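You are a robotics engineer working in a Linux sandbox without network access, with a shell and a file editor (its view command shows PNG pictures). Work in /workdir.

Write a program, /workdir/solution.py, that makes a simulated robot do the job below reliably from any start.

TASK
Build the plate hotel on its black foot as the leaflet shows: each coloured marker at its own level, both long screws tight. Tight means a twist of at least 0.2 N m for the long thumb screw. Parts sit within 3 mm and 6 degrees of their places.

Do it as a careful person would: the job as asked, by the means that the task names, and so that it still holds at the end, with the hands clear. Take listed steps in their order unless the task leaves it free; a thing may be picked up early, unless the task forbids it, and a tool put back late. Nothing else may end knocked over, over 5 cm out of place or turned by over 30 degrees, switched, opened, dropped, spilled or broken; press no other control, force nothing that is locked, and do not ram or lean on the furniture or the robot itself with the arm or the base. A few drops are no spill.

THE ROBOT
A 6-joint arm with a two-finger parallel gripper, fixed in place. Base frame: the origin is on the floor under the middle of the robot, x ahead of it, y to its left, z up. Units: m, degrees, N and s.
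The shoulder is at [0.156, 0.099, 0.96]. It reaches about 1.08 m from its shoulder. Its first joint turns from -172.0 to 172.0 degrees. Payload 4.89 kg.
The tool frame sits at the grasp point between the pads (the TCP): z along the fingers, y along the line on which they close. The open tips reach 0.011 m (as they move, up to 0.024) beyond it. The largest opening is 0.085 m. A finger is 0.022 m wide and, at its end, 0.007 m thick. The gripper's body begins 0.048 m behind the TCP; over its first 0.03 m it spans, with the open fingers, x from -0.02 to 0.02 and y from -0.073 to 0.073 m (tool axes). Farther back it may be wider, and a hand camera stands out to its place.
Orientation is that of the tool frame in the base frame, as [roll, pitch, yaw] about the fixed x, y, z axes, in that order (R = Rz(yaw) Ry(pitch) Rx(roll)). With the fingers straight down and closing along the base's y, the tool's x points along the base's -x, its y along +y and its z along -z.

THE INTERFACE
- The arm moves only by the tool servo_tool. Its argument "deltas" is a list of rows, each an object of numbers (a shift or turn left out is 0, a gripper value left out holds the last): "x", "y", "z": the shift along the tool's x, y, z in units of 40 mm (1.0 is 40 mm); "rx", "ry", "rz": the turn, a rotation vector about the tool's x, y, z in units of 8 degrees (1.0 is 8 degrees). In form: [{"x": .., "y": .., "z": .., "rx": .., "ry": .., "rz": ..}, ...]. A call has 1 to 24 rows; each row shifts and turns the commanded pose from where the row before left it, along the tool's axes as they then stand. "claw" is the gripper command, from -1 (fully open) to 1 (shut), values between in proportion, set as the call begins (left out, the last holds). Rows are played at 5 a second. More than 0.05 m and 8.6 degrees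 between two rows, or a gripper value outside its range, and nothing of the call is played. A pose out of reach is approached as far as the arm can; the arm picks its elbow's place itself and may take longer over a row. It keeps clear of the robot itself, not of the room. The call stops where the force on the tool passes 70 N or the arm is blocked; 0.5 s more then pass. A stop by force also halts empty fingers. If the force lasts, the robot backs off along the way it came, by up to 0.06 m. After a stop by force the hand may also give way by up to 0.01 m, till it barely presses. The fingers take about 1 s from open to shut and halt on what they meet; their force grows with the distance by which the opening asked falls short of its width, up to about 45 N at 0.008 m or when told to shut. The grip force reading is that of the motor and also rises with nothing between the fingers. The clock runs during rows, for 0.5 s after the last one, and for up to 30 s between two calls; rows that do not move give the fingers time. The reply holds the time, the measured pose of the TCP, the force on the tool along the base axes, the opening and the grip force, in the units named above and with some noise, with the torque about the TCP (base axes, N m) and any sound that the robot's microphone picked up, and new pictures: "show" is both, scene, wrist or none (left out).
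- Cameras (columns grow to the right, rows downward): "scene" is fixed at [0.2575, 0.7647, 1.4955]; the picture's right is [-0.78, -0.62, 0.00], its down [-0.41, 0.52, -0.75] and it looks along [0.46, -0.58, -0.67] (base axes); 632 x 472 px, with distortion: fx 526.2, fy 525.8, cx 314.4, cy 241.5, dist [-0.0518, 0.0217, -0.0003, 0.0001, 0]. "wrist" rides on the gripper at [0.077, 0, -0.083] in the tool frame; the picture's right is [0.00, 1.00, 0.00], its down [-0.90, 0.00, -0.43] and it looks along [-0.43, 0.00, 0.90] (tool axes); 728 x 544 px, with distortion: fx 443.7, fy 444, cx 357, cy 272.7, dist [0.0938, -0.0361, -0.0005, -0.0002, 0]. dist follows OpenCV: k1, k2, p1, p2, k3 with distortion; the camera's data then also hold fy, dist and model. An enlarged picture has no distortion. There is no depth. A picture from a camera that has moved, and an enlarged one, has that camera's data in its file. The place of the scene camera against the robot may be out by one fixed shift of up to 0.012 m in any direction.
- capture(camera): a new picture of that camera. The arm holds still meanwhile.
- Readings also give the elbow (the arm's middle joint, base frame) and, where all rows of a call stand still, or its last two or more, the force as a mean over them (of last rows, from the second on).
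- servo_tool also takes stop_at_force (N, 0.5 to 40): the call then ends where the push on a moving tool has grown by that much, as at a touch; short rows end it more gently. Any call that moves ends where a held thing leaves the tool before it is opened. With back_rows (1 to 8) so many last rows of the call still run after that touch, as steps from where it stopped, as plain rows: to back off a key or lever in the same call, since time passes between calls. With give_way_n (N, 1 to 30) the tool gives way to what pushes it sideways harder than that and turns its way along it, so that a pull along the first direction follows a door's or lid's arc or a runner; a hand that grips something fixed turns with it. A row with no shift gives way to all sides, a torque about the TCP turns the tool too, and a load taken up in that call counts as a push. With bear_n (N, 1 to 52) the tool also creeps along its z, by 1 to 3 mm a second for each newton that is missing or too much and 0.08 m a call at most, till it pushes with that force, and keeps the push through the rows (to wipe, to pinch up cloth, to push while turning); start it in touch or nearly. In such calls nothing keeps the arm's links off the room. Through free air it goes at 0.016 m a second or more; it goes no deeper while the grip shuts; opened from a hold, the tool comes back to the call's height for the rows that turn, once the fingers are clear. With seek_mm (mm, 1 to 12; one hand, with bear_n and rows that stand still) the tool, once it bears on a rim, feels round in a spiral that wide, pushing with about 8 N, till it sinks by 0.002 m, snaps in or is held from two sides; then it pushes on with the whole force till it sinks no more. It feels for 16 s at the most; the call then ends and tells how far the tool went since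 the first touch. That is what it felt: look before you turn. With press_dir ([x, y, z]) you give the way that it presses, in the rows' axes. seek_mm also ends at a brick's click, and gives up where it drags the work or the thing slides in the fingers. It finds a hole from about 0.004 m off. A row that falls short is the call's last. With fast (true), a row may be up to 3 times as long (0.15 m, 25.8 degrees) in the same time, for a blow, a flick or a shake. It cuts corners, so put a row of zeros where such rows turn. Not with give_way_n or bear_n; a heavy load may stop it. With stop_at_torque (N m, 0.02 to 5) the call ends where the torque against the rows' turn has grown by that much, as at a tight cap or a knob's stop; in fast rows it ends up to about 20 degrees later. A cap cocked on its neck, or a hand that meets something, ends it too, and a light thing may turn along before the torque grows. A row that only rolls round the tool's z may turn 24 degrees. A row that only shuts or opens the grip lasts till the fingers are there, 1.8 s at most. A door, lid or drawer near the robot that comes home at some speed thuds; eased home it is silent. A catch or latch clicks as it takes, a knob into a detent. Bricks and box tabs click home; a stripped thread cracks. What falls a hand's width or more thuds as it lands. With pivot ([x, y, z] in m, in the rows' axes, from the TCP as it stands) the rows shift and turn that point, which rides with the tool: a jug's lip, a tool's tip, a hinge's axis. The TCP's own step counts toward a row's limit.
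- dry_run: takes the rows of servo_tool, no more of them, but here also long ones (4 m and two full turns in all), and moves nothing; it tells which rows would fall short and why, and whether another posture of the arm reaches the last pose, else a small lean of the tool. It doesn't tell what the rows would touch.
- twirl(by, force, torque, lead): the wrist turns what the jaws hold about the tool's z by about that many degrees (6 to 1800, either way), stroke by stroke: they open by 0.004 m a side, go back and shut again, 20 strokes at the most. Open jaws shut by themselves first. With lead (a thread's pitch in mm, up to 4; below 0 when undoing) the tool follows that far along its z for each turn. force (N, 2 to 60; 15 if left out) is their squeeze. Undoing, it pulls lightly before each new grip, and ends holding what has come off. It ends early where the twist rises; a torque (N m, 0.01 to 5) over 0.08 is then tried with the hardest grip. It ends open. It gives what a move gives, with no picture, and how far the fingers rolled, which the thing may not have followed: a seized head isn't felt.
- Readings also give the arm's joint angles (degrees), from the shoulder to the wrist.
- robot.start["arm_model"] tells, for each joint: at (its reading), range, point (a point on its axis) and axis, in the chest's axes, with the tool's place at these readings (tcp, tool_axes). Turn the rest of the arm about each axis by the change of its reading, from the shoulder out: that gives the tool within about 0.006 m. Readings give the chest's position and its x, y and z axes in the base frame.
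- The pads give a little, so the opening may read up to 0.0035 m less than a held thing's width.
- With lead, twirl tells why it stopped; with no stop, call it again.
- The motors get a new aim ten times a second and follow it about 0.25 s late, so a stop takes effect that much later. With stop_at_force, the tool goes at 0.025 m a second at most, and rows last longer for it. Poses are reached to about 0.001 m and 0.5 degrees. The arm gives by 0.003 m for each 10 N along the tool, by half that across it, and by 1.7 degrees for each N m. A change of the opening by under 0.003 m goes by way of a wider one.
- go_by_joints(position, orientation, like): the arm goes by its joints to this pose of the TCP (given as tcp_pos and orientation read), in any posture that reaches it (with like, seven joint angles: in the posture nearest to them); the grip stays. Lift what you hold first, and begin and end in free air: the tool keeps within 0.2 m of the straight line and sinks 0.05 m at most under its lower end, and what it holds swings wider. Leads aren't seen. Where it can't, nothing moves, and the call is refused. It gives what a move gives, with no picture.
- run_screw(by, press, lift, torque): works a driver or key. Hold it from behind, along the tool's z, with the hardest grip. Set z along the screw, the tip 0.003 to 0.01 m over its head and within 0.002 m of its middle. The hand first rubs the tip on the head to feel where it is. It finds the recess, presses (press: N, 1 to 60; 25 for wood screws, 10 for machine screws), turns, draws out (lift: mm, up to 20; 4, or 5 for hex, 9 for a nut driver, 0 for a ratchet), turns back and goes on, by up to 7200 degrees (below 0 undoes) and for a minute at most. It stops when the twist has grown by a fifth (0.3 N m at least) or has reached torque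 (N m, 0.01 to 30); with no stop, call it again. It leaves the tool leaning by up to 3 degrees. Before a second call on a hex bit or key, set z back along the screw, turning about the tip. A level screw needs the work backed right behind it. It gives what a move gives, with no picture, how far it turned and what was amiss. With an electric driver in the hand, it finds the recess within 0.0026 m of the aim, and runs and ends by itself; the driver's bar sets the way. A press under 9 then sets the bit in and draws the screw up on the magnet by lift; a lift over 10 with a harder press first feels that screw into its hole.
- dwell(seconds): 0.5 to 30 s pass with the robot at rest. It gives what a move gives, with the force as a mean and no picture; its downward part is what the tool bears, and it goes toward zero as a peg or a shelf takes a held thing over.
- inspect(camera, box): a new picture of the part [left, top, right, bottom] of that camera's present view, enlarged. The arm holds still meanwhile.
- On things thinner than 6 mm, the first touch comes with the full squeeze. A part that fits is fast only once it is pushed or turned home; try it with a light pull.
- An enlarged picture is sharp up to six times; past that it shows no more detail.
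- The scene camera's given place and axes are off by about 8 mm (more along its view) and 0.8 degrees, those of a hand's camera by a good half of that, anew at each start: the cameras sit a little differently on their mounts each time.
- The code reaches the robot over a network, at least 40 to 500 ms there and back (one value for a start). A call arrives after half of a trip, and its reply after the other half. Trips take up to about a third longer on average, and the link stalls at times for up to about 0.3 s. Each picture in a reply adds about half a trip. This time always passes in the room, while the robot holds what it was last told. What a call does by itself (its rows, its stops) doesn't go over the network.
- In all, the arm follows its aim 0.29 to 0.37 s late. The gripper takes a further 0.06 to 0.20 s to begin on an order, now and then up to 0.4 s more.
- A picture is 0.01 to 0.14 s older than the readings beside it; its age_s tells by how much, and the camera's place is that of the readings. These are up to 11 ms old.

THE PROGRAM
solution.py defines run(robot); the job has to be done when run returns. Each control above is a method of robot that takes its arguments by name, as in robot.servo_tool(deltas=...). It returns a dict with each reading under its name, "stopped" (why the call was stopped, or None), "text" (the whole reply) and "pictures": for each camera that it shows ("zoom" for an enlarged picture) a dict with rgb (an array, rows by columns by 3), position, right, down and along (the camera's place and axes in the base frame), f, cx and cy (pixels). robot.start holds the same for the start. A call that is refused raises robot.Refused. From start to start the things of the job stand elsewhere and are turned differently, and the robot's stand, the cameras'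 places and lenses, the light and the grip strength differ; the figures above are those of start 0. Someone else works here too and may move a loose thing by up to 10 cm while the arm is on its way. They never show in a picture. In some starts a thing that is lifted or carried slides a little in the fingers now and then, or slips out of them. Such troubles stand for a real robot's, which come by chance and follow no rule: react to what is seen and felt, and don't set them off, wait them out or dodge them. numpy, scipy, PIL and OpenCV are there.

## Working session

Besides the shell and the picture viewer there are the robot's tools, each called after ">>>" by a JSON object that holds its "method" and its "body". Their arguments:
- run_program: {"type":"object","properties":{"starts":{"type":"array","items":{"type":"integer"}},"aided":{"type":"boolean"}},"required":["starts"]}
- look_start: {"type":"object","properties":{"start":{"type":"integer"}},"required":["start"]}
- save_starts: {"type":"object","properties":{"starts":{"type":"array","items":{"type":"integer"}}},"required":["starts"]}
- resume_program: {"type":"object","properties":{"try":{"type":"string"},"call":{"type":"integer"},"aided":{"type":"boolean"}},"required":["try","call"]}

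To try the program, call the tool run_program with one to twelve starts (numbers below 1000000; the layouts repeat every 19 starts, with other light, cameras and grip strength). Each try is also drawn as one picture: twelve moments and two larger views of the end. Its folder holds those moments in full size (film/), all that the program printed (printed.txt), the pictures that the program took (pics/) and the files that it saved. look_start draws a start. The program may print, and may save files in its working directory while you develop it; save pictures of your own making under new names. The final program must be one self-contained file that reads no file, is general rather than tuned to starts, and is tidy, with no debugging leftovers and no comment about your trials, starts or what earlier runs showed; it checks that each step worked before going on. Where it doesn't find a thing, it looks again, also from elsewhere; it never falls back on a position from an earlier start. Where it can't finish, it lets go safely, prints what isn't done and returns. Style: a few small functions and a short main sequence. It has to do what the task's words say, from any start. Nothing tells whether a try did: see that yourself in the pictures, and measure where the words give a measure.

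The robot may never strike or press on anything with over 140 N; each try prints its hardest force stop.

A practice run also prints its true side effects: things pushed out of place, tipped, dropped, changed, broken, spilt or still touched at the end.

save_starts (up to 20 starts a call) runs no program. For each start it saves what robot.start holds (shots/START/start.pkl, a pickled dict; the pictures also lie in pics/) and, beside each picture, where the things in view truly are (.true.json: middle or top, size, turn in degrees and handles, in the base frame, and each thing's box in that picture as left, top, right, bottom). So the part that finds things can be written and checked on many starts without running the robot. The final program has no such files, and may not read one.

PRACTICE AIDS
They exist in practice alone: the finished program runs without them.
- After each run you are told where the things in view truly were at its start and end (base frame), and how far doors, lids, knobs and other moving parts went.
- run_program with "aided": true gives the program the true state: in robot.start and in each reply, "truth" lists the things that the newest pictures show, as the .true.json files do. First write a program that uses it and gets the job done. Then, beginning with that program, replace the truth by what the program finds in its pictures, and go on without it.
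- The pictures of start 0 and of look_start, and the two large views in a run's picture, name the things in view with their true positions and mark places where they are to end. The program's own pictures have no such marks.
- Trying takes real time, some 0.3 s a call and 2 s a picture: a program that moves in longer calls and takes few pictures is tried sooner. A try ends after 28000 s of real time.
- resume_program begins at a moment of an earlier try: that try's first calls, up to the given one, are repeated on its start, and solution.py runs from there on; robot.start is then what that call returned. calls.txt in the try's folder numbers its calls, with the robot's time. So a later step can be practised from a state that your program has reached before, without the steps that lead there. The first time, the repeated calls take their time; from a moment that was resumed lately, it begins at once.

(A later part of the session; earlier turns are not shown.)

View /workdir/v/scene8.png

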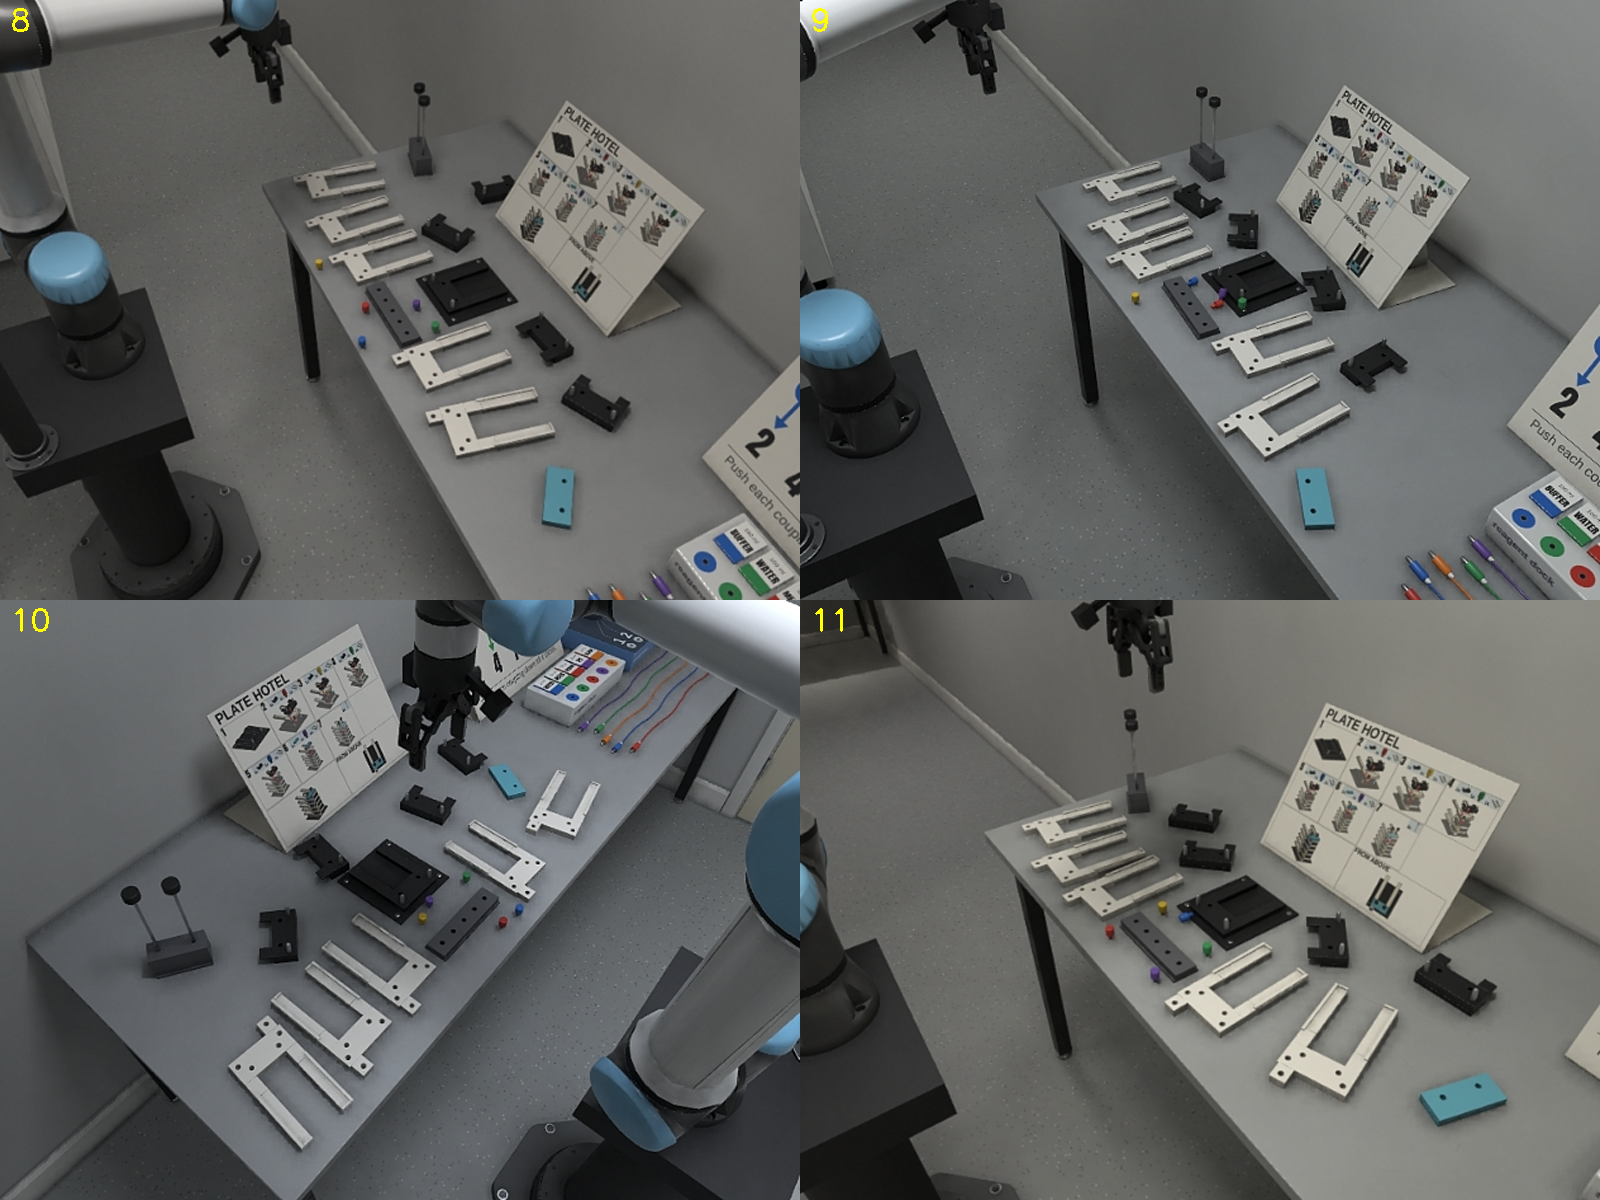

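```bash
cd /workdir; cat > solution.py <<'EOF'
import numpy as np, cv2
from scipy.spatial.transform import Rotation as Rot

def run(robot):
    print([a for a in dir(robot) if not a.startswith('_')])
    r = robot.inspect(camera='scene', box=[110, 35, 310, 235])
    print(r['text'])
    print({k:v for k,v in r['pictures']['zoom'].items() if k!='rgb'}, r['pictures']['zoom']['rgb'].shape)
    r = robot.go_by_joints(position=[0.85, 0.05, 0.95], orientation=[180, -25, 180])
    print(r['text'])
    r = robot.capture(camera='wrist')
    print(r['text'])
    print(r['truth'])
EOF
```

```text
(no output)
```

>>> {"method": "run_program", "body": {"starts": [0], "aided": true}}

```text
start 0: the program crashed; ended at 1 s after 2 calls; force stops 0; side effects: none; picture: runs/002_start0/film.png
truly, at the start (base frame, m): red level marker middle [0.573, -0.008, 0.752], turned -19.0 degrees; hotel shelf middle [0.677, 0.209, 0.749], turned -94.0 degrees; spacer block middle [0.932, 0.165, 0.761], turned 45.0 degrees; yellow level marker middle [0.701, 0.062, 0.752], turned -20.0 degrees; hotel shelf middle [0.673, -0.107, 0.749], turned -89.0 degrees; spacer block middle [0.927, -0.105, 0.761], turned -47.0 degrees; green level marker middle [0.808, -0.057, 0.752], turned 114.0 degrees; hotel shelf middle [0.69, 0.34, 0.749], turned -92.0 degrees; spacer block middle [0.89, 0.304, 0.761], turned -152.0 degrees; blue level marker middle [0.859, 0.063, 0.757], turned -141.0 degrees; hotel shelf middle [0.687, -0.257, 0.749], turned -96.0 degrees; spacer block middle [0.981, -0.224, 0.761], turned -7.0 degrees; purple level marker middle [0.61, 0.058, 0.752], turned 147.0 degrees; hotel shelf middle [0.725, 0.498, 0.749], turned -73.0 degrees; head block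 middle [0.933, -0.314, 0.747], turned -1.0 degrees; long thumb screw middle [0.93, 0.493, 0.846], turned -107.0 degrees
truly, at the end (base frame, m): red level marker middle [0.573, -0.008, 0.752], turned -19.0 degrees; hotel shelf middle [0.677, 0.209, 0.749], turned -94.0 degrees; spacer block middle [0.932, 0.165, 0.761], turned 45.0 degrees; yellow level marker middle [0.701, 0.062, 0.752], turned -20.0 degrees; hotel shelf middle [0.673, -0.107, 0.749], turned -89.0 degrees; spacer block middle [0.927, -0.105, 0.761], turned -47.0 degrees; green level marker middle [0.808, -0.057, 0.752], turned 114.0 degrees; hotel shelf middle [0.69, 0.34, 0.749], turned -92.0 degrees; spacer block middle [0.89, 0.304, 0.761], turned -152.0 degrees; blue level marker middle [0.859, 0.063, 0.757], turned -141.0 degrees; hotel shelf middle [0.687, -0.257, 0.749], turned -96.0 degrees; spacer block middle [0.981, -0.224, 0.761], turned -7.0 degrees; purple level marker middle [0.61, 0.058, 0.752], turned 147.0 degrees; hotel shelf middle [0.725, 0.498, 0.749], turned -73.0 degrees; head block middle [0.933, -0.314, 0.747], turned -1.0 degrees; long thumb screw middle [0.93, 0.493, 0.846], turned -107.0 degrees
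['Refused', 'start']
2.33 times; it has an f, cx and cy of its own
{'position': array([0.2575, 0.7647, 1.4955]), 'right': array([-0.7839, -0.6209,  0.    ]), 'down': array([-0.4135,  0.522 , -0.7461]), 'along': array([ 0.4633, -0.5848, -0.6659]), 'f': 1224.2, 'cx': 562.2, 'cy': 487.4, 'age_s': 0.07} (472, 632, 3)
Traceback (most recent call last):
  File "solution.py", line 9, in run
    r = robot.go_by_joints(position=[0.85, 0.05, 0.95], orientation=[180, -25, 180])
Refused: it found no way there; nothing moved
```

```bash
cd /workdir; ls runs/* ; cat > dev.py <<'EOF'
import numpy as np, cv2, pickle
from scipy.spatial.transform import Rotation as Rot
DOWN = np.diag([-1., 1., -1.])
def Rz(d): return Rot.from_euler('z', d, degrees=True).as_matrix()
def Ry(d): return Rot.from_euler('y', d, degrees=True).as_matrix()
def Rx(d): return Rot.from_euler('x', d, degrees=True).as_matrix()
def pose(r): return np.array(r['tcp_pos']), Rot.from_euler('xyz', r['orientation'], degrees=True).as_matrix()
def rows_to(p0,R0,p1,R1,step=0.045,astep=8.0):
    rv = Rot.from_matrix(R0.T@R1).as_rotvec(degrees=True)
    n = int(max(1,np.ceil(np.linalg.norm(p1-p0)/step),np.ceil(np.linalg.norm(rv)/astep)))
    rows=[]; R=R0.copy()
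    for i in range(n):
        d=R.T@(p1-p0)/n/0.04; a=rv/n/8
        rows.append(dict(x=float(d[0]),y=float(d[1]),z=float(d[2]),rx=float(a[0]),ry=float(a[1]),rz=float(a[2])))
        R=R@Rot.from_rotvec(rv/n,degrees=True).as_matrix()
    return rows
class Arm:
    def __init__(s,robot):
        s.robot=robot; s.r=robot.start; s.n=0
    def go(s,p,R,step=0.045,**kw):
        p0,R0=pose(s.r); rows=rows_to(p0,R0,np.array(p,float),R,step)
        for i in range(0,len(rows),24):
            s.r=s.robot.servo_tool(deltas=rows[i:i+24],**kw)
            if s.r['stopped']: print('STOP',s.r['stopped']); break
        return s.r
    def snap(s,name,box=None,cam='wrist'):
        r=s.robot.capture(camera=cam) if box is None else s.robot.inspect(camera=cam,box=box)
        pic=list(r['pictures'].values())[0]
        cv2.imwrite(f'my_{name}.png',pic['rgb'][:,:,::-1])
        pickle.dump(dict(pic=pic,r={k:v for k,v in s.r.items() if k!='pictures'},truth=r.get('truth')),open(f'my_{name}.pkl','wb'))
        return r
EOF
cat > body.py <<'EOF'
def run(robot):
    a=Arm(robot)
    r=a.go([0.86,0.05,1.02],Ry(-25)@DOWN)
    print(r['text'])
    r=a.snap('leaf')
    print(r['text']); print(r['truth'])
    for i,(x,y) in enumerate([(150,100),(350,100),(150,250),(350,250)]):
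        a.snap(f'leaf{i}',[x,y,x+240,y+180])
EOF
cat dev.py body.py > solution.py
```

```text
calls.txt
film
film.png
pics
printed.txt
solution.py
```

>>> {"method": "run_program", "body": {"starts": [0], "aided": true}}

```text
start 0: the program ran to its end; ended at 5 s after 6 calls; force stops 0; side effects: none; picture: runs/003_start0/film.png
truly, at the start (base frame, m): red level marker middle [0.573, -0.008, 0.752], turned -19.0 degrees; hotel shelf middle [0.677, 0.209, 0.749], turned -94.0 degrees; spacer block middle [0.932, 0.165, 0.761], turned 45.0 degrees; yellow level marker middle [0.701, 0.062, 0.752], turned -20.0 degrees; hotel shelf middle [0.673, -0.107, 0.749], turned -89.0 degrees; spacer block middle [0.927, -0.105, 0.761], turned -47.0 degrees; green level marker middle [0.808, -0.057, 0.752], turned 114.0 degrees; hotel shelf middle [0.69, 0.34, 0.749], turned -92.0 degrees; spacer block middle [0.89, 0.304, 0.761], turned -152.0 degrees; blue level marker middle [0.859, 0.063, 0.757], turned -141.0 degrees; hotel shelf middle [0.687, -0.257, 0.749], turned -96.0 degrees; spacer block middle [0.981, -0.224, 0.761], turned -7.0 degrees; purple level marker middle [0.61, 0.058, 0.752], turned 147.0 degrees; hotel shelf middle [0.725, 0.498, 0.749], turned -73.0 degrees; head block middle [0.933, -0.314, 0.747], turned -1.0 degrees; long thumb screw middle [0.93, 0.493, 0.846], turned -107.0 degrees
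truly, at the end (base frame, m): red level marker middle [0.573, -0.008, 0.752], turned -19.0 degrees; hotel shelf middle [0.677, 0.209, 0.749], turned -94.0 degrees; spacer block middle [0.932, 0.165, 0.761], turned 45.0 degrees; yellow level marker middle [0.701, 0.062, 0.752], turned -20.0 degrees; hotel shelf middle [0.673, -0.107, 0.749], turned -89.0 degrees; spacer block middle [0.927, -0.105, 0.761], turned -47.0 degrees; green level marker middle [0.808, -0.057, 0.752], turned 114.0 degrees; hotel shelf middle [0.69, 0.34, 0.749], turned -92.0 degrees; spacer block middle [0.89, 0.304, 0.761], turned -152.0 degrees; blue level marker middle [0.859, 0.063, 0.757], turned -141.0 degrees; hotel shelf middle [0.687, -0.257, 0.749], turned -96.0 degrees; spacer block middle [0.981, -0.224, 0.761], turned -7.0 degrees; purple level marker middle [0.61, 0.058, 0.752], turned 147.0 degrees; hotel shelf middle [0.725, 0.498, 0.749], turned -73.0 degrees; head block middle [0.933, -0.314, 0.747], turned -1.0 degrees; long thumb screw middle [0.93, 0.493, 0.846], turned -107.0 degrees
ow a turn about the tool's z of: [180.0, -160.0]
chest position: [-0.0001, -0.0, 0.96]
chest axes: [[1.0, 0.0001, 0.0], [-0.0001, 1.0, 0.0], [0.0, 0.0, 1.0]]
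taken
[{'name': 'red level marker', 'centre': [0.573, -0.008, 0.752], 'size': [0.015, 0.015, 0.025], 'yaw': -19.0, 'tilt': 180, 'foot_top_z': [0.74, 0.765]}, {'name': 'hotel shelf', 'centre': [0.677, 0.209, 0.749], 'size': [0.102, 0.205, 0.018], 'yaw': -94.0, 'tilt': 0, 'foot_top_z': [0.74, 0.758]}, {'name': 'spacer block', 'centre': [0.932, 0.165, 0.761], 'size': [0.102, 0.066, 0.043], 'yaw': 45.0, 'tilt': 0, 'foot_top_z': [0.74, 0.783]}, {'name': 'yellow level marker', 'centre': [0.701, 0.062, 0.752], 'size': [0.015, 0.015, 0.025], 'yaw': -20.0, 'tilt': 0, 'foot_top_z': [0.74, 0.765]}, {'name': 'hotel shelf', 'centre': [0.673, -0.107, 0.749], 'size': [0.102, 0.205, 0.018], 'yaw': -89.0, 'tilt': 0, 'foot_top_z': [0.74, 0.758]}, {'name': 'spacer block', 'centre': [0.927, -0.105, 0.761], 'size': [0.102, 0.066, 0.043], 'yaw': -47.0, 'tilt': 0, 'foot_top_z': [0.74, 0.783]}, {'name': 'green level marker', 'centre': [0.808, -0.057, 0.752], 'size': [0.015, 0.015, 0.025], 'yaw': 114.0, 'tilt': 0, 'foot_top_z': [0.74, 0.765]}, {'name': 'hotel shelf', 'centre': [0.69, 0.34, 0.749], 'size': [0.102, 0.205, 0.018], 'yaw': -92.0, 'tilt': 0, 'foot_top_z': [0.74, 0.758]}, {'name': 'spacer block', 'centre': [0.89, 0.304, 0.761], 'size': [0.102, 0.066, 0.043], 'yaw': -152.0, 'tilt': 0, 'foot_top_z': [0.74, 0.783]}, {'name': 'blue level marker', 'centre': [0.859, 0.063, 0.757], 'size': [0.015, 0.015, 0.025], 'yaw': -141.0, 'tilt': 0, 'foot_top_z': [0.745, 0.77]}, {'name': 'hotel shelf', 'centre': [0.687, -0.257, 0.749], 'size': [0.102, 0.205, 0.018], 'yaw': -96.0, 'tilt': 0, 'foot_top_z': [0.74, 0.758]}, {'name': 'spacer block', 'centre': [0.981, -0.224, 0.761], 'size': [0.102, 0.066, 0.043], 'yaw': -7.0, 'tilt': 0, 'foot_top_z': [0.74, 0.783]}, {'name': 'purple level marker', 'centre': [0.61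, 0.058, 0.752], 'size': [0.015, 0.015, 0.025], 'yaw': 147.0, 'tilt': 0, 'foot_top_z': [0.74, 0.765]}, {'name': 'hotel shelf', 'centre': [0.725, 0.498, 0.749], 'size': [0.102, 0.205, 0.018], 'yaw': -73.0, 'tilt': 0, 'foot_top_z': [0.74, 0.758]}, {'name': 'head block', 'centre': [0.933, -0.314, 0.747], 'size': [0.102, 0.044, 0.014], 'yaw': -1.0, 'tilt': 0, 'foot_top_z': [0.74, 0.754]}, {'name': 'long thumb screw', 'centre': [0.93, 0.493, 0.846], 'size': [0.027, 0.027, 0.201], 'yaw': -107.0, 'tilt': 1, 'foot_top_z': [0.745, 0.946]}]
```

```bash
cd /workdir; ls -R runs/003_start0; head -c 1500 runs/003_start0/printed.txt; cat runs/003_start0/calls.txt
```

```text
runs/003_start0:
calls.txt
film
film.png
my_leaf.pkl
my_leaf.png
my_leaf0.pkl
my_leaf0.png
my_leaf1.pkl
my_leaf1.png
my_leaf2.pkl
my_leaf2.png
my_leaf3.pkl
my_leaf3.png
pics
printed.txt
solution.py

runs/003_start0/film:
00_0s.png
01_0s.png
02_0s.png
03_0s.png
04_0s.png
05_0s.png
06_5s.png
07_5s.png
08_5s.png
09_5s.png
10_5s.png
11_5s.png

runs/003_start0/pics:
000_scene.json
000_scene.png
000_wrist.json
000_wrist.png
002_wrist.json
002_wrist.png
003_zoom.json
003_zoom.png
004_zoom.json
004_zoom.png
005_zoom.json
005_zoom.png
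006_zoom.json
006_zoom.png
t: 3.3
tcp_pos: [0.8577, 0.0506, 1.0181]
orientation: [-180.0, 24.8, -179.8]
ft_force: [0.1, 0.4, 0.3]
wrist_torque: [0.0, 0.0, -0.02]
opening: 0.0853
finger_force: 0.0
joint angles: [-7.0, 31.6, 0.0, 77.1, 133.3, 87.0, -6.5]
elbow: [0.2819, -0.0189, 1.3236]
joints allow a turn about the tool's z of: [180.0, -160.0]
chest position: [-0.0001, -0.0, 0.96]
chest axes: [[1.0, 0.0001, 0.0], [-0.0001, 1.0, 0.0], [0.0, 0.0, 1.0]]
taken
[{'name': 'red level marker', 'centre': [0.573, -0.008, 0.752], 'size': [0.015, 0.015, 0.025], 'yaw': -19.0, 'tilt': 180, 'foot_top_z': [0.74, 0.765]}, {'name': 'hotel shelf', 'centre': [0.677, 0.209, 0.749], 'size': [0.102, 0.205, 0.018], 'yaw': -94.0, 'tilt': 0, 'foot_top_z': [0.74, 0.758]}, {'name': 'spacer block', 'centre': [0.932, 0.165, 0.761], 'size': [0.102, 0.066, 0.043], 'yaw': 45.0, 'tilt': 0, 'foot_top_z': [0.74, 0.783]}, {'name': 'yellow level marker', 'centre': [0.701, 0.062, 0.752], 'size': [0.015, 0.015, 0.025], 'yaw': -20.0, 'tilt': 0, 'foot_top_z': [0.74, 0.765]}, {'name': 'hotel shelf', 'centre': [0.673, -0.107, 0.749], 'size': [0.102, 0.205, 0.018], 'yaw': -89.0, 'tilt': 0, 'foot_top_z': [0.74, 0.758]}, {'name': 'spacer block', 'centre': [0.927, -0.105, 0.761], 'size': [0.102, 0.066, 0.043], 'yaw': -47.0, 'tilt': 0, 'foot_top_z': [0.74, 0.783]}, {'name': 'green level marker', 'centre': [0.808, -0.057, 0.752], 'size': [0.015, 0.015, 0.025], 'yaw': 114.0, 'tilt': 0, 'foot_top_z': [0.74, 0.765]}, {'name': 'hotel shelf', 'centre': [0.61 3.3 s servo_tool
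2 3.5 s capture
3 3.8 s inspect
4 4.1 s inspect
5 4.4 s inspect
6 4.8 s inspect
```

View /workdir/runs/003_start0/film.png

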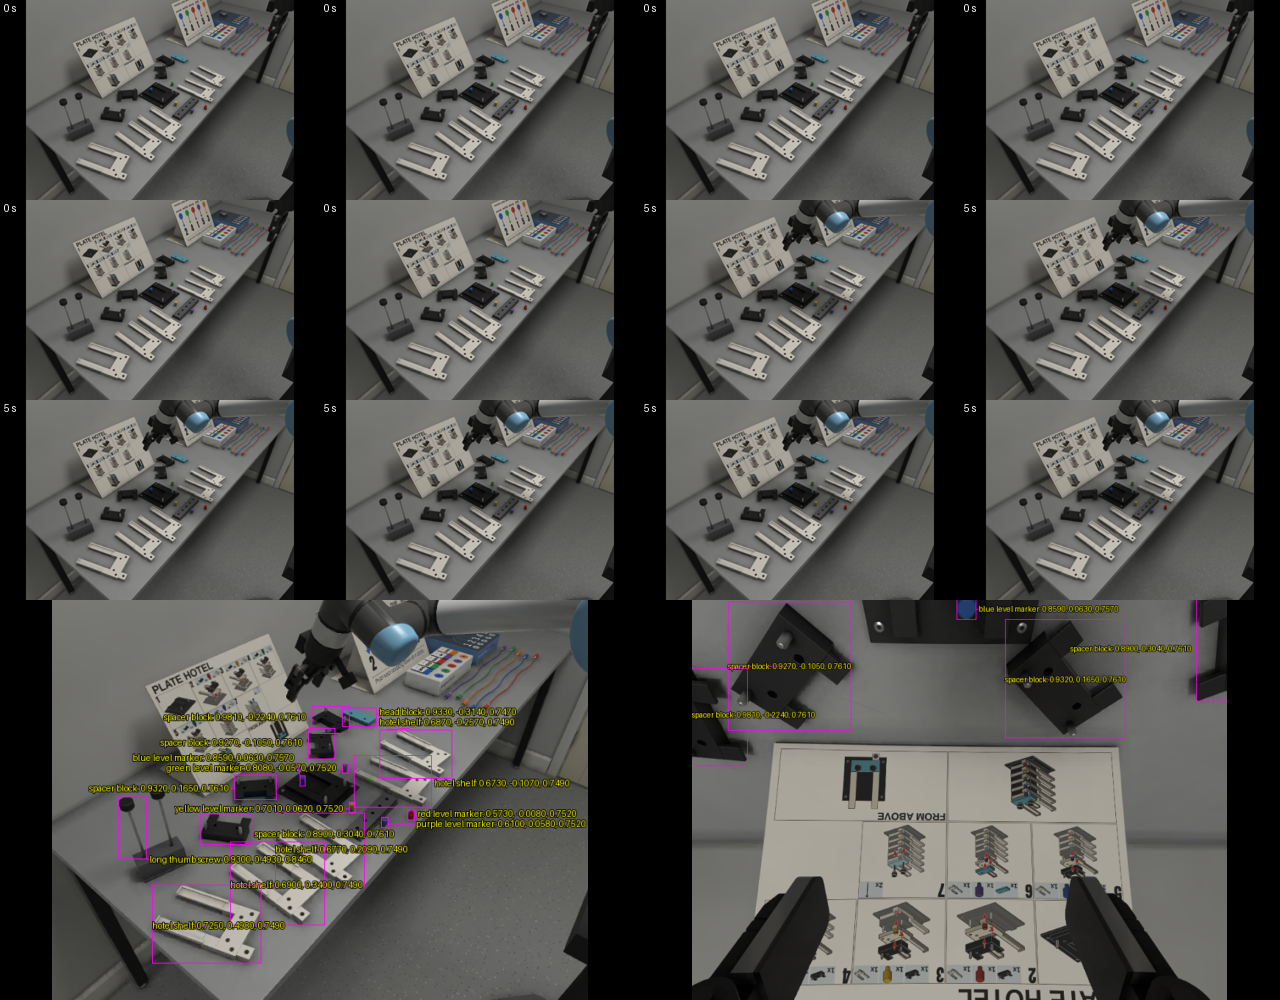

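```bash
cd /workdir; cat > body.py <<'EOF'
def run(robot):
    a=Arm(robot)
    r=a.go([0.86,0.05,1.05],Ry(-45)@DOWN)
    r=a.snap('leaf')
    for i,(x,y) in enumerate([(x,y) for y in (50,150,250) for x in (130,240,350,460)]):
        a.snap(f'leaf{i}',[x,y,x+150,y+112])
EOF
cat dev.py body.py > solution.py
```

```text
(no output)
```

>>> {"method": "run_program", "body": {"starts": [0]}}

```text
start 0: the program ran to its end; ended at 8 s after 14 calls; force stops 0; side effects: none; picture: runs/004_start0/film.png
truly, at the start (base frame, m): red level marker middle [0.573, -0.008, 0.752], turned -19.0 degrees; hotel shelf middle [0.677, 0.209, 0.749], turned -94.0 degrees; spacer block middle [0.932, 0.165, 0.761], turned 45.0 degrees; yellow level marker middle [0.701, 0.062, 0.752], turned -20.0 degrees; hotel shelf middle [0.673, -0.107, 0.749], turned -89.0 degrees; spacer block middle [0.927, -0.105, 0.761], turned -47.0 degrees; green level marker middle [0.808, -0.057, 0.752], turned 114.0 degrees; hotel shelf middle [0.69, 0.34, 0.749], turned -92.0 degrees; spacer block middle [0.89, 0.304, 0.761], turned -152.0 degrees; blue level marker middle [0.859, 0.063, 0.757], turned -141.0 degrees; hotel shelf middle [0.687, -0.257, 0.749], turned -96.0 degrees; spacer block middle [0.981, -0.224, 0.761], turned -7.0 degrees; purple level marker middle [0.61, 0.058, 0.752], turned 147.0 degrees; hotel shelf middle [0.725, 0.498, 0.749], turned -73.0 degrees; head block middle [0.933, -0.314, 0.747], turned -1.0 degrees; long thumb screw middle [0.93, 0.493, 0.846], turned -107.0 degrees
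truly, at the end (base frame, m): red level marker middle [0.573, -0.008, 0.752], turned -19.0 degrees; hotel shelf middle [0.677, 0.209, 0.749], turned -94.0 degrees; spacer block middle [0.932, 0.165, 0.761], turned 45.0 degrees; yellow level marker middle [0.701, 0.062, 0.752], turned -20.0 degrees; hotel shelf middle [0.673, -0.107, 0.749], turned -89.0 degrees; spacer block middle [0.927, -0.105, 0.761], turned -47.0 degrees; green level marker middle [0.808, -0.057, 0.752], turned 114.0 degrees; hotel shelf middle [0.69, 0.34, 0.749], turned -92.0 degrees; spacer block middle [0.89, 0.304, 0.761], turned -152.0 degrees; blue level marker middle [0.859, 0.063, 0.757], turned -141.0 degrees; hotel shelf middle [0.687, -0.257, 0.749], turned -96.0 degrees; spacer block middle [0.981, -0.224, 0.761], turned -7.0 degrees; purple level marker middle [0.61, 0.058, 0.752], turned 147.0 degrees; hotel shelf middle [0.725, 0.498, 0.749], turned -73.0 degrees; head block middle [0.933, -0.314, 0.747], turned -1.0 degrees; long thumb screw middle [0.93, 0.493, 0.846], turned -107.0 degrees
```

```bash
cd /workdir; d=$(ls -d runs/*|tail -1); python3 -c "
import cv2,numpy as np
im=cv2.imread('$d/my_leaf.png'); cv2.imwrite('v/a.png',cv2.resize(im,None,fx=2,fy=2,interpolation=cv2.INTER_CUBIC))
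"
```

```text
(no output)
```

View /workdir/v/a.png

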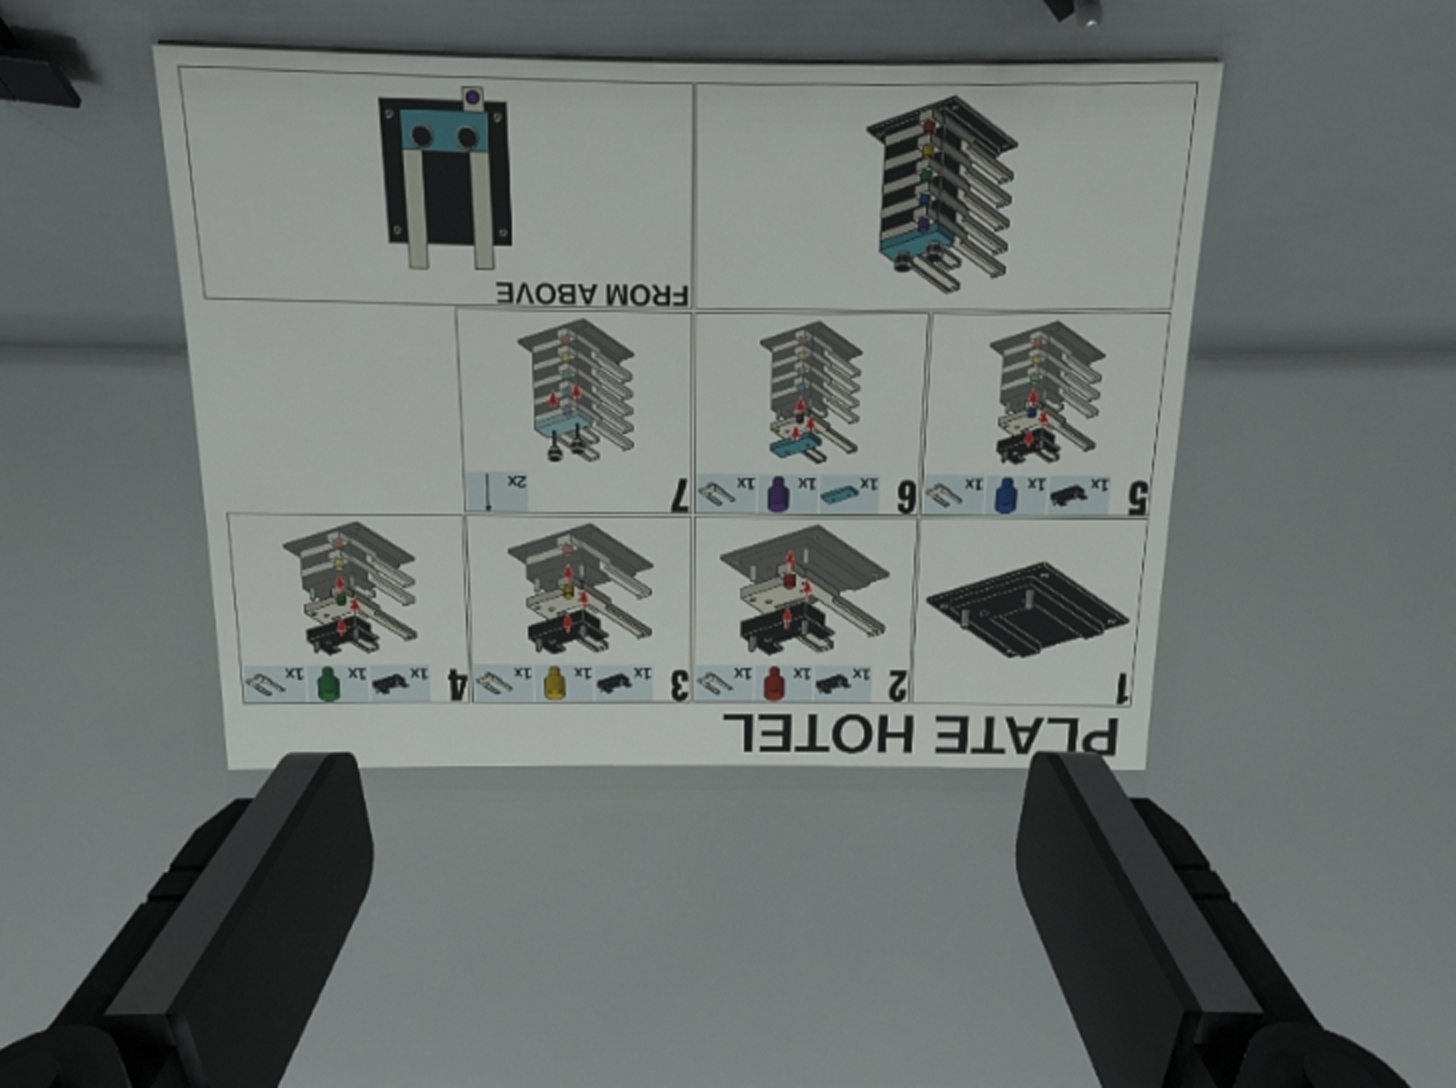

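```bash
cd /workdir; d=$(ls -d runs/*|tail -1); python3 -c "
import cv2,numpy as np
ims=[cv2.imread('$d/my_leaf%d.png'%i)[::-1,::-1] for i in range(12)]
cv2.imwrite('v/a.png',np.vstack([np.hstack([ims[10],ims[9]]),np.hstack([ims[6],ims[5]])]))
cv2.imwrite('v/b.png',np.vstack([np.hstack([ims[11],ims[7]]),np.hstack([ims[2],ims[0]])]))
"
```

```text
(no output)
```

View /workdir/v/a.png

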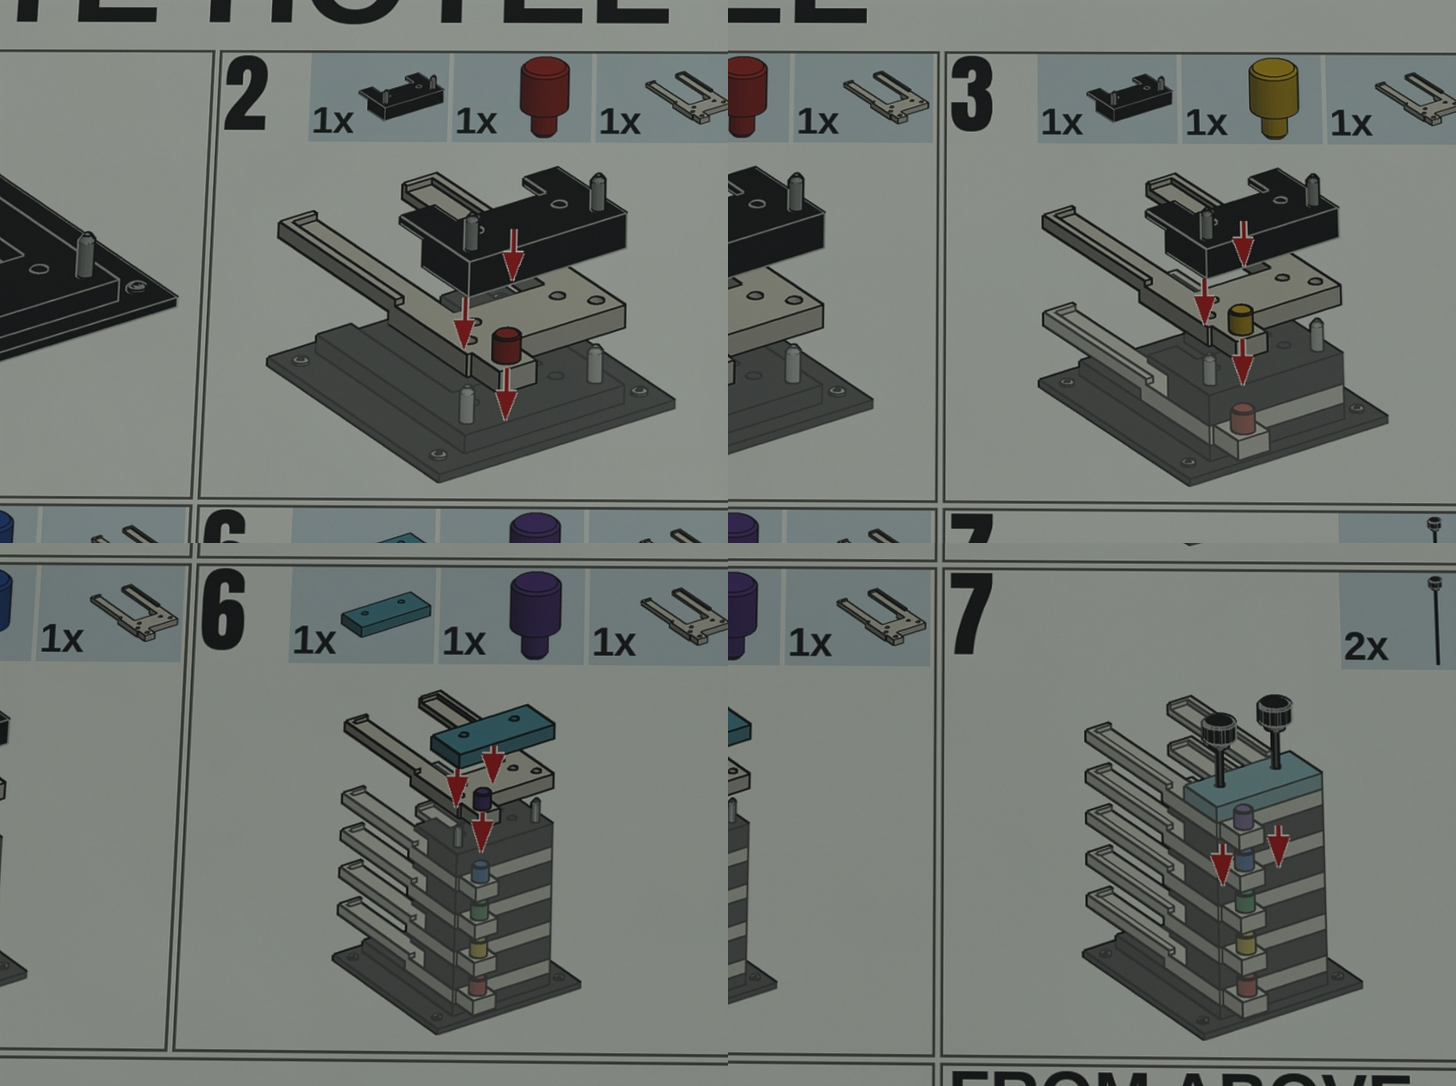

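View /workdir/v/b.png

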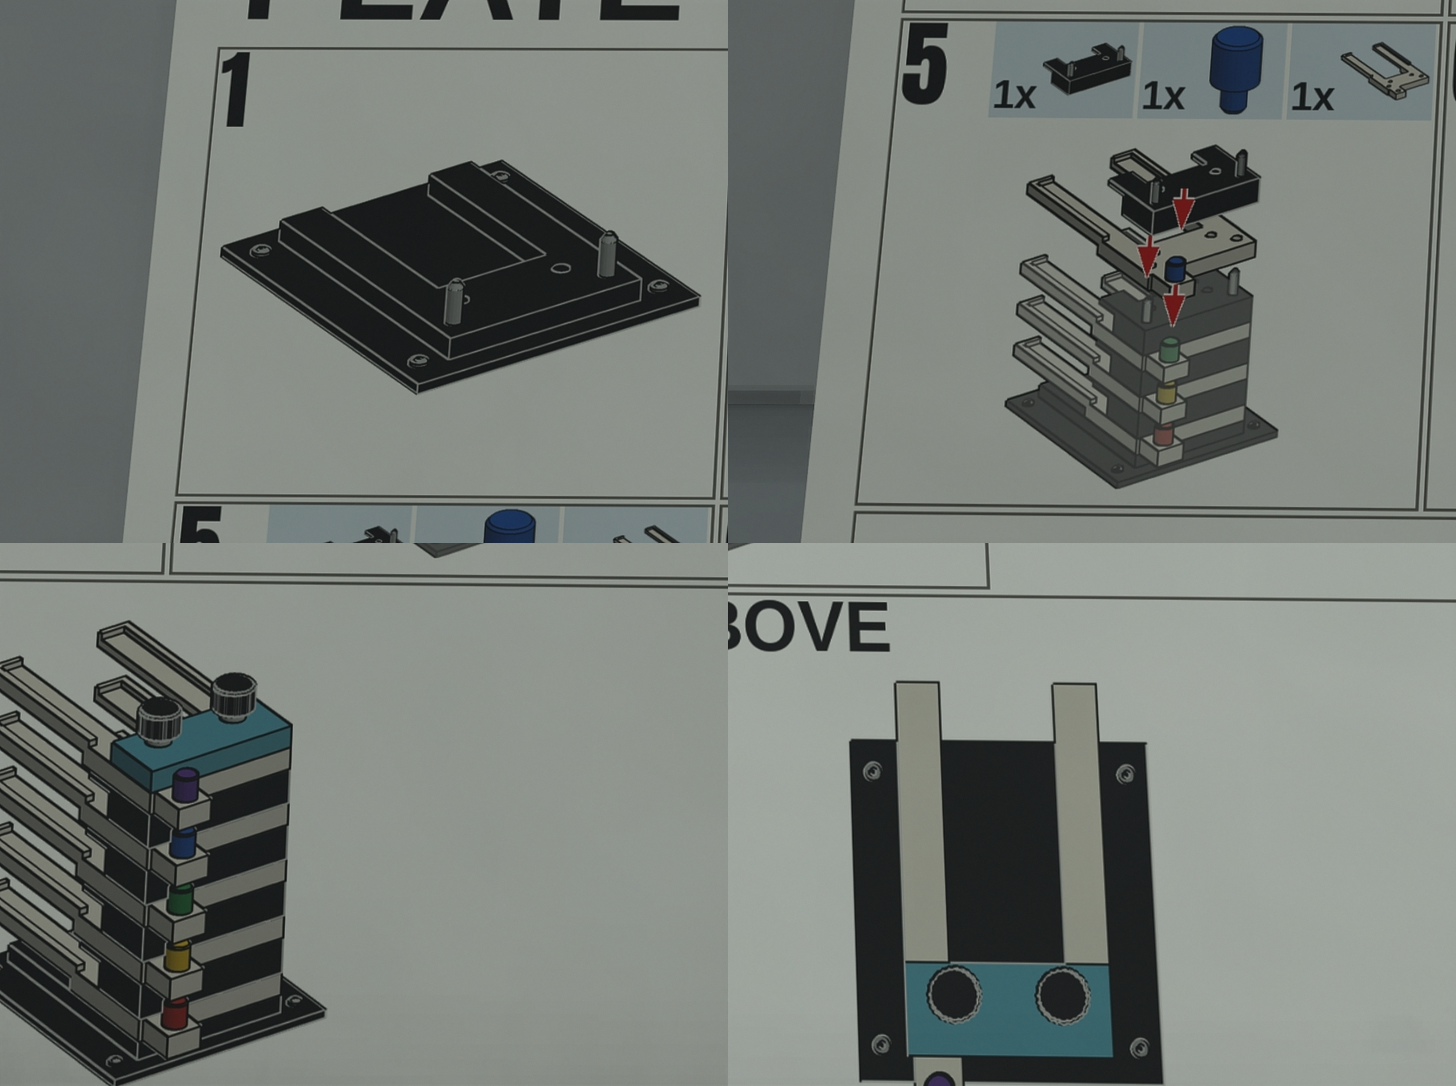

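>>> {"method": "look_start", "body": {"start": 9}}

```text
t: 0.0
tcp_pos: [0.4208, 0.3704, 1.1461]
orientation: [180.0, 0.0, -180.0]
ft_force: [-1.4, -0.1, -0.2]
wrist_torque: [-0.01, -0.02, 0.01]
opening: 0.0851
finger_force: 0.0
joint angles: [30.7, 1.0, 0.0, 88.6, 89.5, 90.0, 30.7]
elbow: [0.0606, 0.011, 1.3872]
chest position: [0.0002, 0.0, 0.96]
chest axes: [[1.0, 0.0, 0.0], [0.0, 1.0, 0.0], [0.0, 0.0, 1.0]]
pictures: runs/005_start9/pics/000_scene.png, runs/005_start9/pics/000_wrist.png
```

```bash
cd /workdir; cat >> dev.py <<'EOF'
CAM_P=np.array([0.077,0,-0.083]); CAM_A=np.array([-0.43,0,0.9028])
def view_pose(target,dist,yaw,pitch,roll=0):
    R=Rz(yaw)@Ry(pitch)@Rx(roll)@DOWN
    return np.array(target)-R@CAM_A*dist-R@CAM_P,R
def zbox(a,pic,P,zoom):
    d=np.array(P)-pic['position']; z=d@pic['along']
    u=pic['cx']+pic['f']*(d@pic['right'])/z; v=pic['cy']+pic['f']*(d@pic['down'])/z
    w,h=364/zoom,272/zoom
    u=np.clip(u,w,728-w); v=np.clip(v,h,544-h)
    return [int(u-w),int(v-h),int(u+w),int(v+h)]
EOF
cat > body.py <<'EOF'
def run(robot):
    a=Arm(robot)
    def look(name,T,dist,yaw,pitch,roll=0,zooms=()):
        p,R=view_pose(T,dist,yaw,pitch,roll)
        r=a.go(p,R)
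        r=a.r=robot.servo_tool(deltas=[{},{}])
        print(name,p.round(3),r['tcp_pos'],r['orientation'],r['joint angles'])
        pic=a.snap(name)['pictures']['wrist']
        for i,(P,z) in enumerate(zooms):
            a.snap(f'{name}z{i}',zbox(a,pic,P,z))
    S=[0.673,-0.107,0.75]; B=[0.61,-0.105,0.754]
    for i,(d,yaw,pitch,roll) in enumerate([(0.28,0,25,0),(0.28,90,25,0),(0.28,-90,25,0),(0.28,0,-10,0),(0.28,90,-10,0),(0.28,-90,-10,0),(0.28,150,0,0),(0.4,0,0,20),(0.22,45,10,0)]):
        look(f'sh{i}',S,d,yaw,pitch,roll,[(B,2.2),([0.72,-0.107,0.75],2.2)])
    F=[0.80,0.045,0.75]
    for i,(d,yaw,pitch,roll) in enumerate([(0.28,0,15,0),(0.26,0,-20,0),(0.26,80,-10,0),(0.26,-80,-10,0)]):
        look(f'ft{i}',F,d,yaw,pitch,roll,[([0.76,0.045,0.755],2.2),([0.66,0.03,0.75],2.2)])
    F=[0.927,-0.105,0.76]
    for i,(d,yaw,pitch,roll) in enumerate([(0.22,0,5,0),(0.22,-45,-20,0),(0.22,45,-20,0),(0.22,10,-35,0)]):
        look(f'sp{i}',F,d,yaw,pitch,roll,[(F,1.8)])
    F=[0.933,-0.314,0.754]
    for i,(d,yaw,pitch,roll) in enumerate([(0.22,-20,-5,0),(0.22,-50,-20,0),(0.22,10,-30,0)]):
        look(f'hd{i}',F,d,yaw,pitch,roll,[(F,1.8)])
    a.go([0.7,0.2,1.1],DOWN)
    F=[0.92,0.47,0.86]
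    for i,(d,yaw,pitch,roll) in enumerate([(0.32,30,-10,0),(0.32,10,-45,0),(0.32,55,-45,0)]):
        look(f'sc{i}',F,d,yaw,pitch,roll,[([0.92,0.47,0.93],2.5),([0.92,0.47,0.78],2.5)])
    a.go([0.6,0.2,1.1],DOWN)
    F=[0.70,0.062,0.752]
    for i,(d,yaw,pitch,roll) in enumerate([(0.17,0,0,0),(0.19,0,-35,0)]):
        look(f'mk{i}',F,d,yaw,pitch,roll,[(F,5),([0.61,0.058,0.752],5)])
EOF
cat dev.py body.py > solution.py
```

```text
(no output)
```

>>> {"method": "run_program", "body": {"starts": [0], "aided": true}}

```text
start 0: the program ran to its end; ended at 128 s after 120 calls; force stops 0; side effects: none; picture: runs/006_start0/film.png
truly, at the start (base frame, m): red level marker middle [0.573, -0.008, 0.752], turned -19.0 degrees; hotel shelf middle [0.677, 0.209, 0.749], turned -94.0 degrees; spacer block middle [0.932, 0.165, 0.761], turned 45.0 degrees; yellow level marker middle [0.701, 0.062, 0.752], turned -20.0 degrees; hotel shelf middle [0.673, -0.107, 0.749], turned -89.0 degrees; spacer block middle [0.927, -0.105, 0.761], turned -47.0 degrees; green level marker middle [0.808, -0.057, 0.752], turned 114.0 degrees; hotel shelf middle [0.69, 0.34, 0.749], turned -92.0 degrees; spacer block middle [0.89, 0.304, 0.761], turned -152.0 degrees; blue level marker middle [0.859, 0.063, 0.757], turned -141.0 degrees; hotel shelf middle [0.687, -0.257, 0.749], turned -96.0 degrees; spacer block middle [0.981, -0.224, 0.761], turned -7.0 degrees; purple level marker middle [0.61, 0.058, 0.752], turned 147.0 degrees; hotel shelf middle [0.725, 0.498, 0.749], turned -73.0 degrees; head block middle [0.933, -0.314, 0.747], turned -1.0 degrees; long thumb screw middle [0.93, 0.493, 0.846], turned -107.0 degrees
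truly, at the end (base frame, m): red level marker middle [0.573, -0.008, 0.752], turned -19.0 degrees; hotel shelf middle [0.677, 0.209, 0.749], turned -94.0 degrees; spacer block middle [0.932, 0.165, 0.761], turned 45.0 degrees; yellow level marker middle [0.701, 0.062, 0.752], turned -20.0 degrees; hotel shelf middle [0.673, -0.107, 0.749], turned -89.0 degrees; spacer block middle [0.927, -0.105, 0.761], turned -47.0 degrees; green level marker middle [0.808, -0.057, 0.752], turned 114.0 degrees; hotel shelf middle [0.69, 0.34, 0.749], turned -92.0 degrees; spacer block middle [0.89, 0.304, 0.761], turned -152.0 degrees; blue level marker middle [0.859, 0.063, 0.757], turned -141.0 degrees; hotel shelf middle [0.687, -0.257, 0.749], turned -96.0 degrees; spacer block middle [0.981, -0.224, 0.761], turned -7.0 degrees; purple level marker middle [0.61, 0.058, 0.752], turned 147.0 degrees; hotel shelf middle [0.725, 0.498, 0.749], turned -73.0 degrees; head block middle [0.933, -0.314, 0.747], turned -1.0 degrees; long thumb screw middle [0.93, 0.493, 0.846], turned -107.0 degrees
.8, 0.0, 116.6, 137.2, 85.3, -26.7]
sh4 [ 0.673 -0.179  0.91 ] [0.6722, -0.1794, 0.9112] [-179.7, 9.9, -89.7] [-31.8, 26.4, 0.0, 91.2, 112.6, 81.5, -122.4]
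sh5 [ 0.673 -0.035  0.91 ] [0.6736, -0.1267, 0.9098] [179.5, 9.6, -29.0] [-24.1, 28.1, 0.0, 87.6, 106.1, 89.7, -175.2]
sh6 [ 0.711 -0.129  0.92 ] [0.7103, -0.1283, 0.9216] [-180.0, 0.4, -29.9] [-22.8, 27.8, 0.0, 88.2, 115.6, 89.9, -173.0]
sh7 [ 0.578 -0.202  1.011] [0.5782, -0.2017, 1.0083] [159.9, 0.3, -179.9] [-41.9, 14.0, 0.0, 92.8, 93.2, 75.1, -43.9]
sh8 [ 0.675 -0.105  0.867] [0.6748, -0.1043, 0.8674] [-179.8, -10.2, -135.3] [-18.4, 29.4, 0.0, 94.2, 119.1, 99.2, -62.8]
ft0 [0.802 0.045 0.925] [0.7993, 0.0434, 0.927] [179.8, -14.9, -179.6] [-6.5, 46.5, 0.0, 53.2, 84.9, 91.6, -6.7]
ft1 [0.715 0.045 0.881] [0.718, 0.0459, 0.8799] [-180.0, 20.0, 179.9] [-8.9, 25.5, 0.0, 108.0, 153.3, 87.0, -8.3]
ft2 [ 0.789 -0.015  0.893] [0.7885, -0.0147, 0.8936] [-179.9, 10.0, -100.1] [-15.1, 37.0, 0.0, 78.1, 114.3, 80.1, -95.1]
ft3 [0.789 0.105 0.893] [0.7899, 0.1037, 0.8925] [-179.6, 9.9, 100.2] [0.9, 39.2, 0.0, 74.9, 115.3, 99.9, 80.6]
sp0 [ 0.92  -0.105  0.877] [0.9195, -0.1052, 0.8779] [-179.8, -4.9, 179.9] [-15.5, 64.9, 0.0, 27.0, 87.2, 91.5, -15.3]
sp1 [ 0.887 -0.065  0.863] [0.8873, -0.0657, 0.8625] [-180.0, 19.7, 135.2] [-10.6, 47.8, 0.0, 70.0, 134.4, 100.9, 32.6]
sp2 [ 0.887 -0.145  0.863] [0.8871, -0.1435, 0.8631] [-180.0, 19.9, -135.0] [-24.4, 49.8, 0.0, 63.7, 120.8, 71.5, -68.2]
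sp3 [ 0.847 -0.119  0.845] [0.8488, -0.12, 0.8437] [-180.0, 35.4, -169.8] [-24.1, 43.3, 0.0, 92.1, 165.7, 71.0, -29.2]
hd0 [ 0.907 -0.305  0.868] [0.9058, -0.3045, 0.868] [-179.9, 4.8, 159.7] [-28.5, 63.4, 0.0, 33.9, 102.1, 89.4, -8.3]
hd1 [ 0.897 -0.271  0.857] [0.8963, -0.2699, 0.8566] [180.0, 20.0, 130.1] [-24.3, 54.1, 0.0, 59.4, 131.6, 98.5, 24.2]
hd2 [ 0.861 -0.327  0.845] [0.8612, -0.3282, 0.8456] [-179.7, 30.1, -170.0] [-37.1, 50.8, 0.0, 71.6, 144.2, 68.6, -42.9]
sc0 [0.837 0.422 1.052] [0.837, 0.4226, 1.0529] [179.7, 10.1, -149.8] [19.2, 54.7, 0.0, 25.2, 89.8, 87.8, -10.8]
sc1 [0.734 0.437 0.963] [0.7357, 0.4366, 0.9639] [-179.9, 44.6, -169.8] [26.8, 36.2, 0.0, 90.7, 170.3, 101.7, 12.0]
sc2 [0.812 0.316 0.963] [0.8099, 0.3182, 0.964] [-179.4, 45.3, -125.0] [3.9, 36.5, 0.0, 88.0, 157.3, 56.8, -40.8]
mk0 [0.704 0.062 0.822] [0.7049, 0.061, 0.8209] [-179.9, 0.0, -179.8] [-6.5, 33.4, 0.0, 96.6, 130.0, 90.1, -6.7]
mk1 [0.645 0.062 0.822] [0.6457, 0.0625, 0.8218] [179.8, 34.9, 179.7] [-9.3, 29.5, 0.0, 129.6, 193.7, 84.7, -7.4]
```

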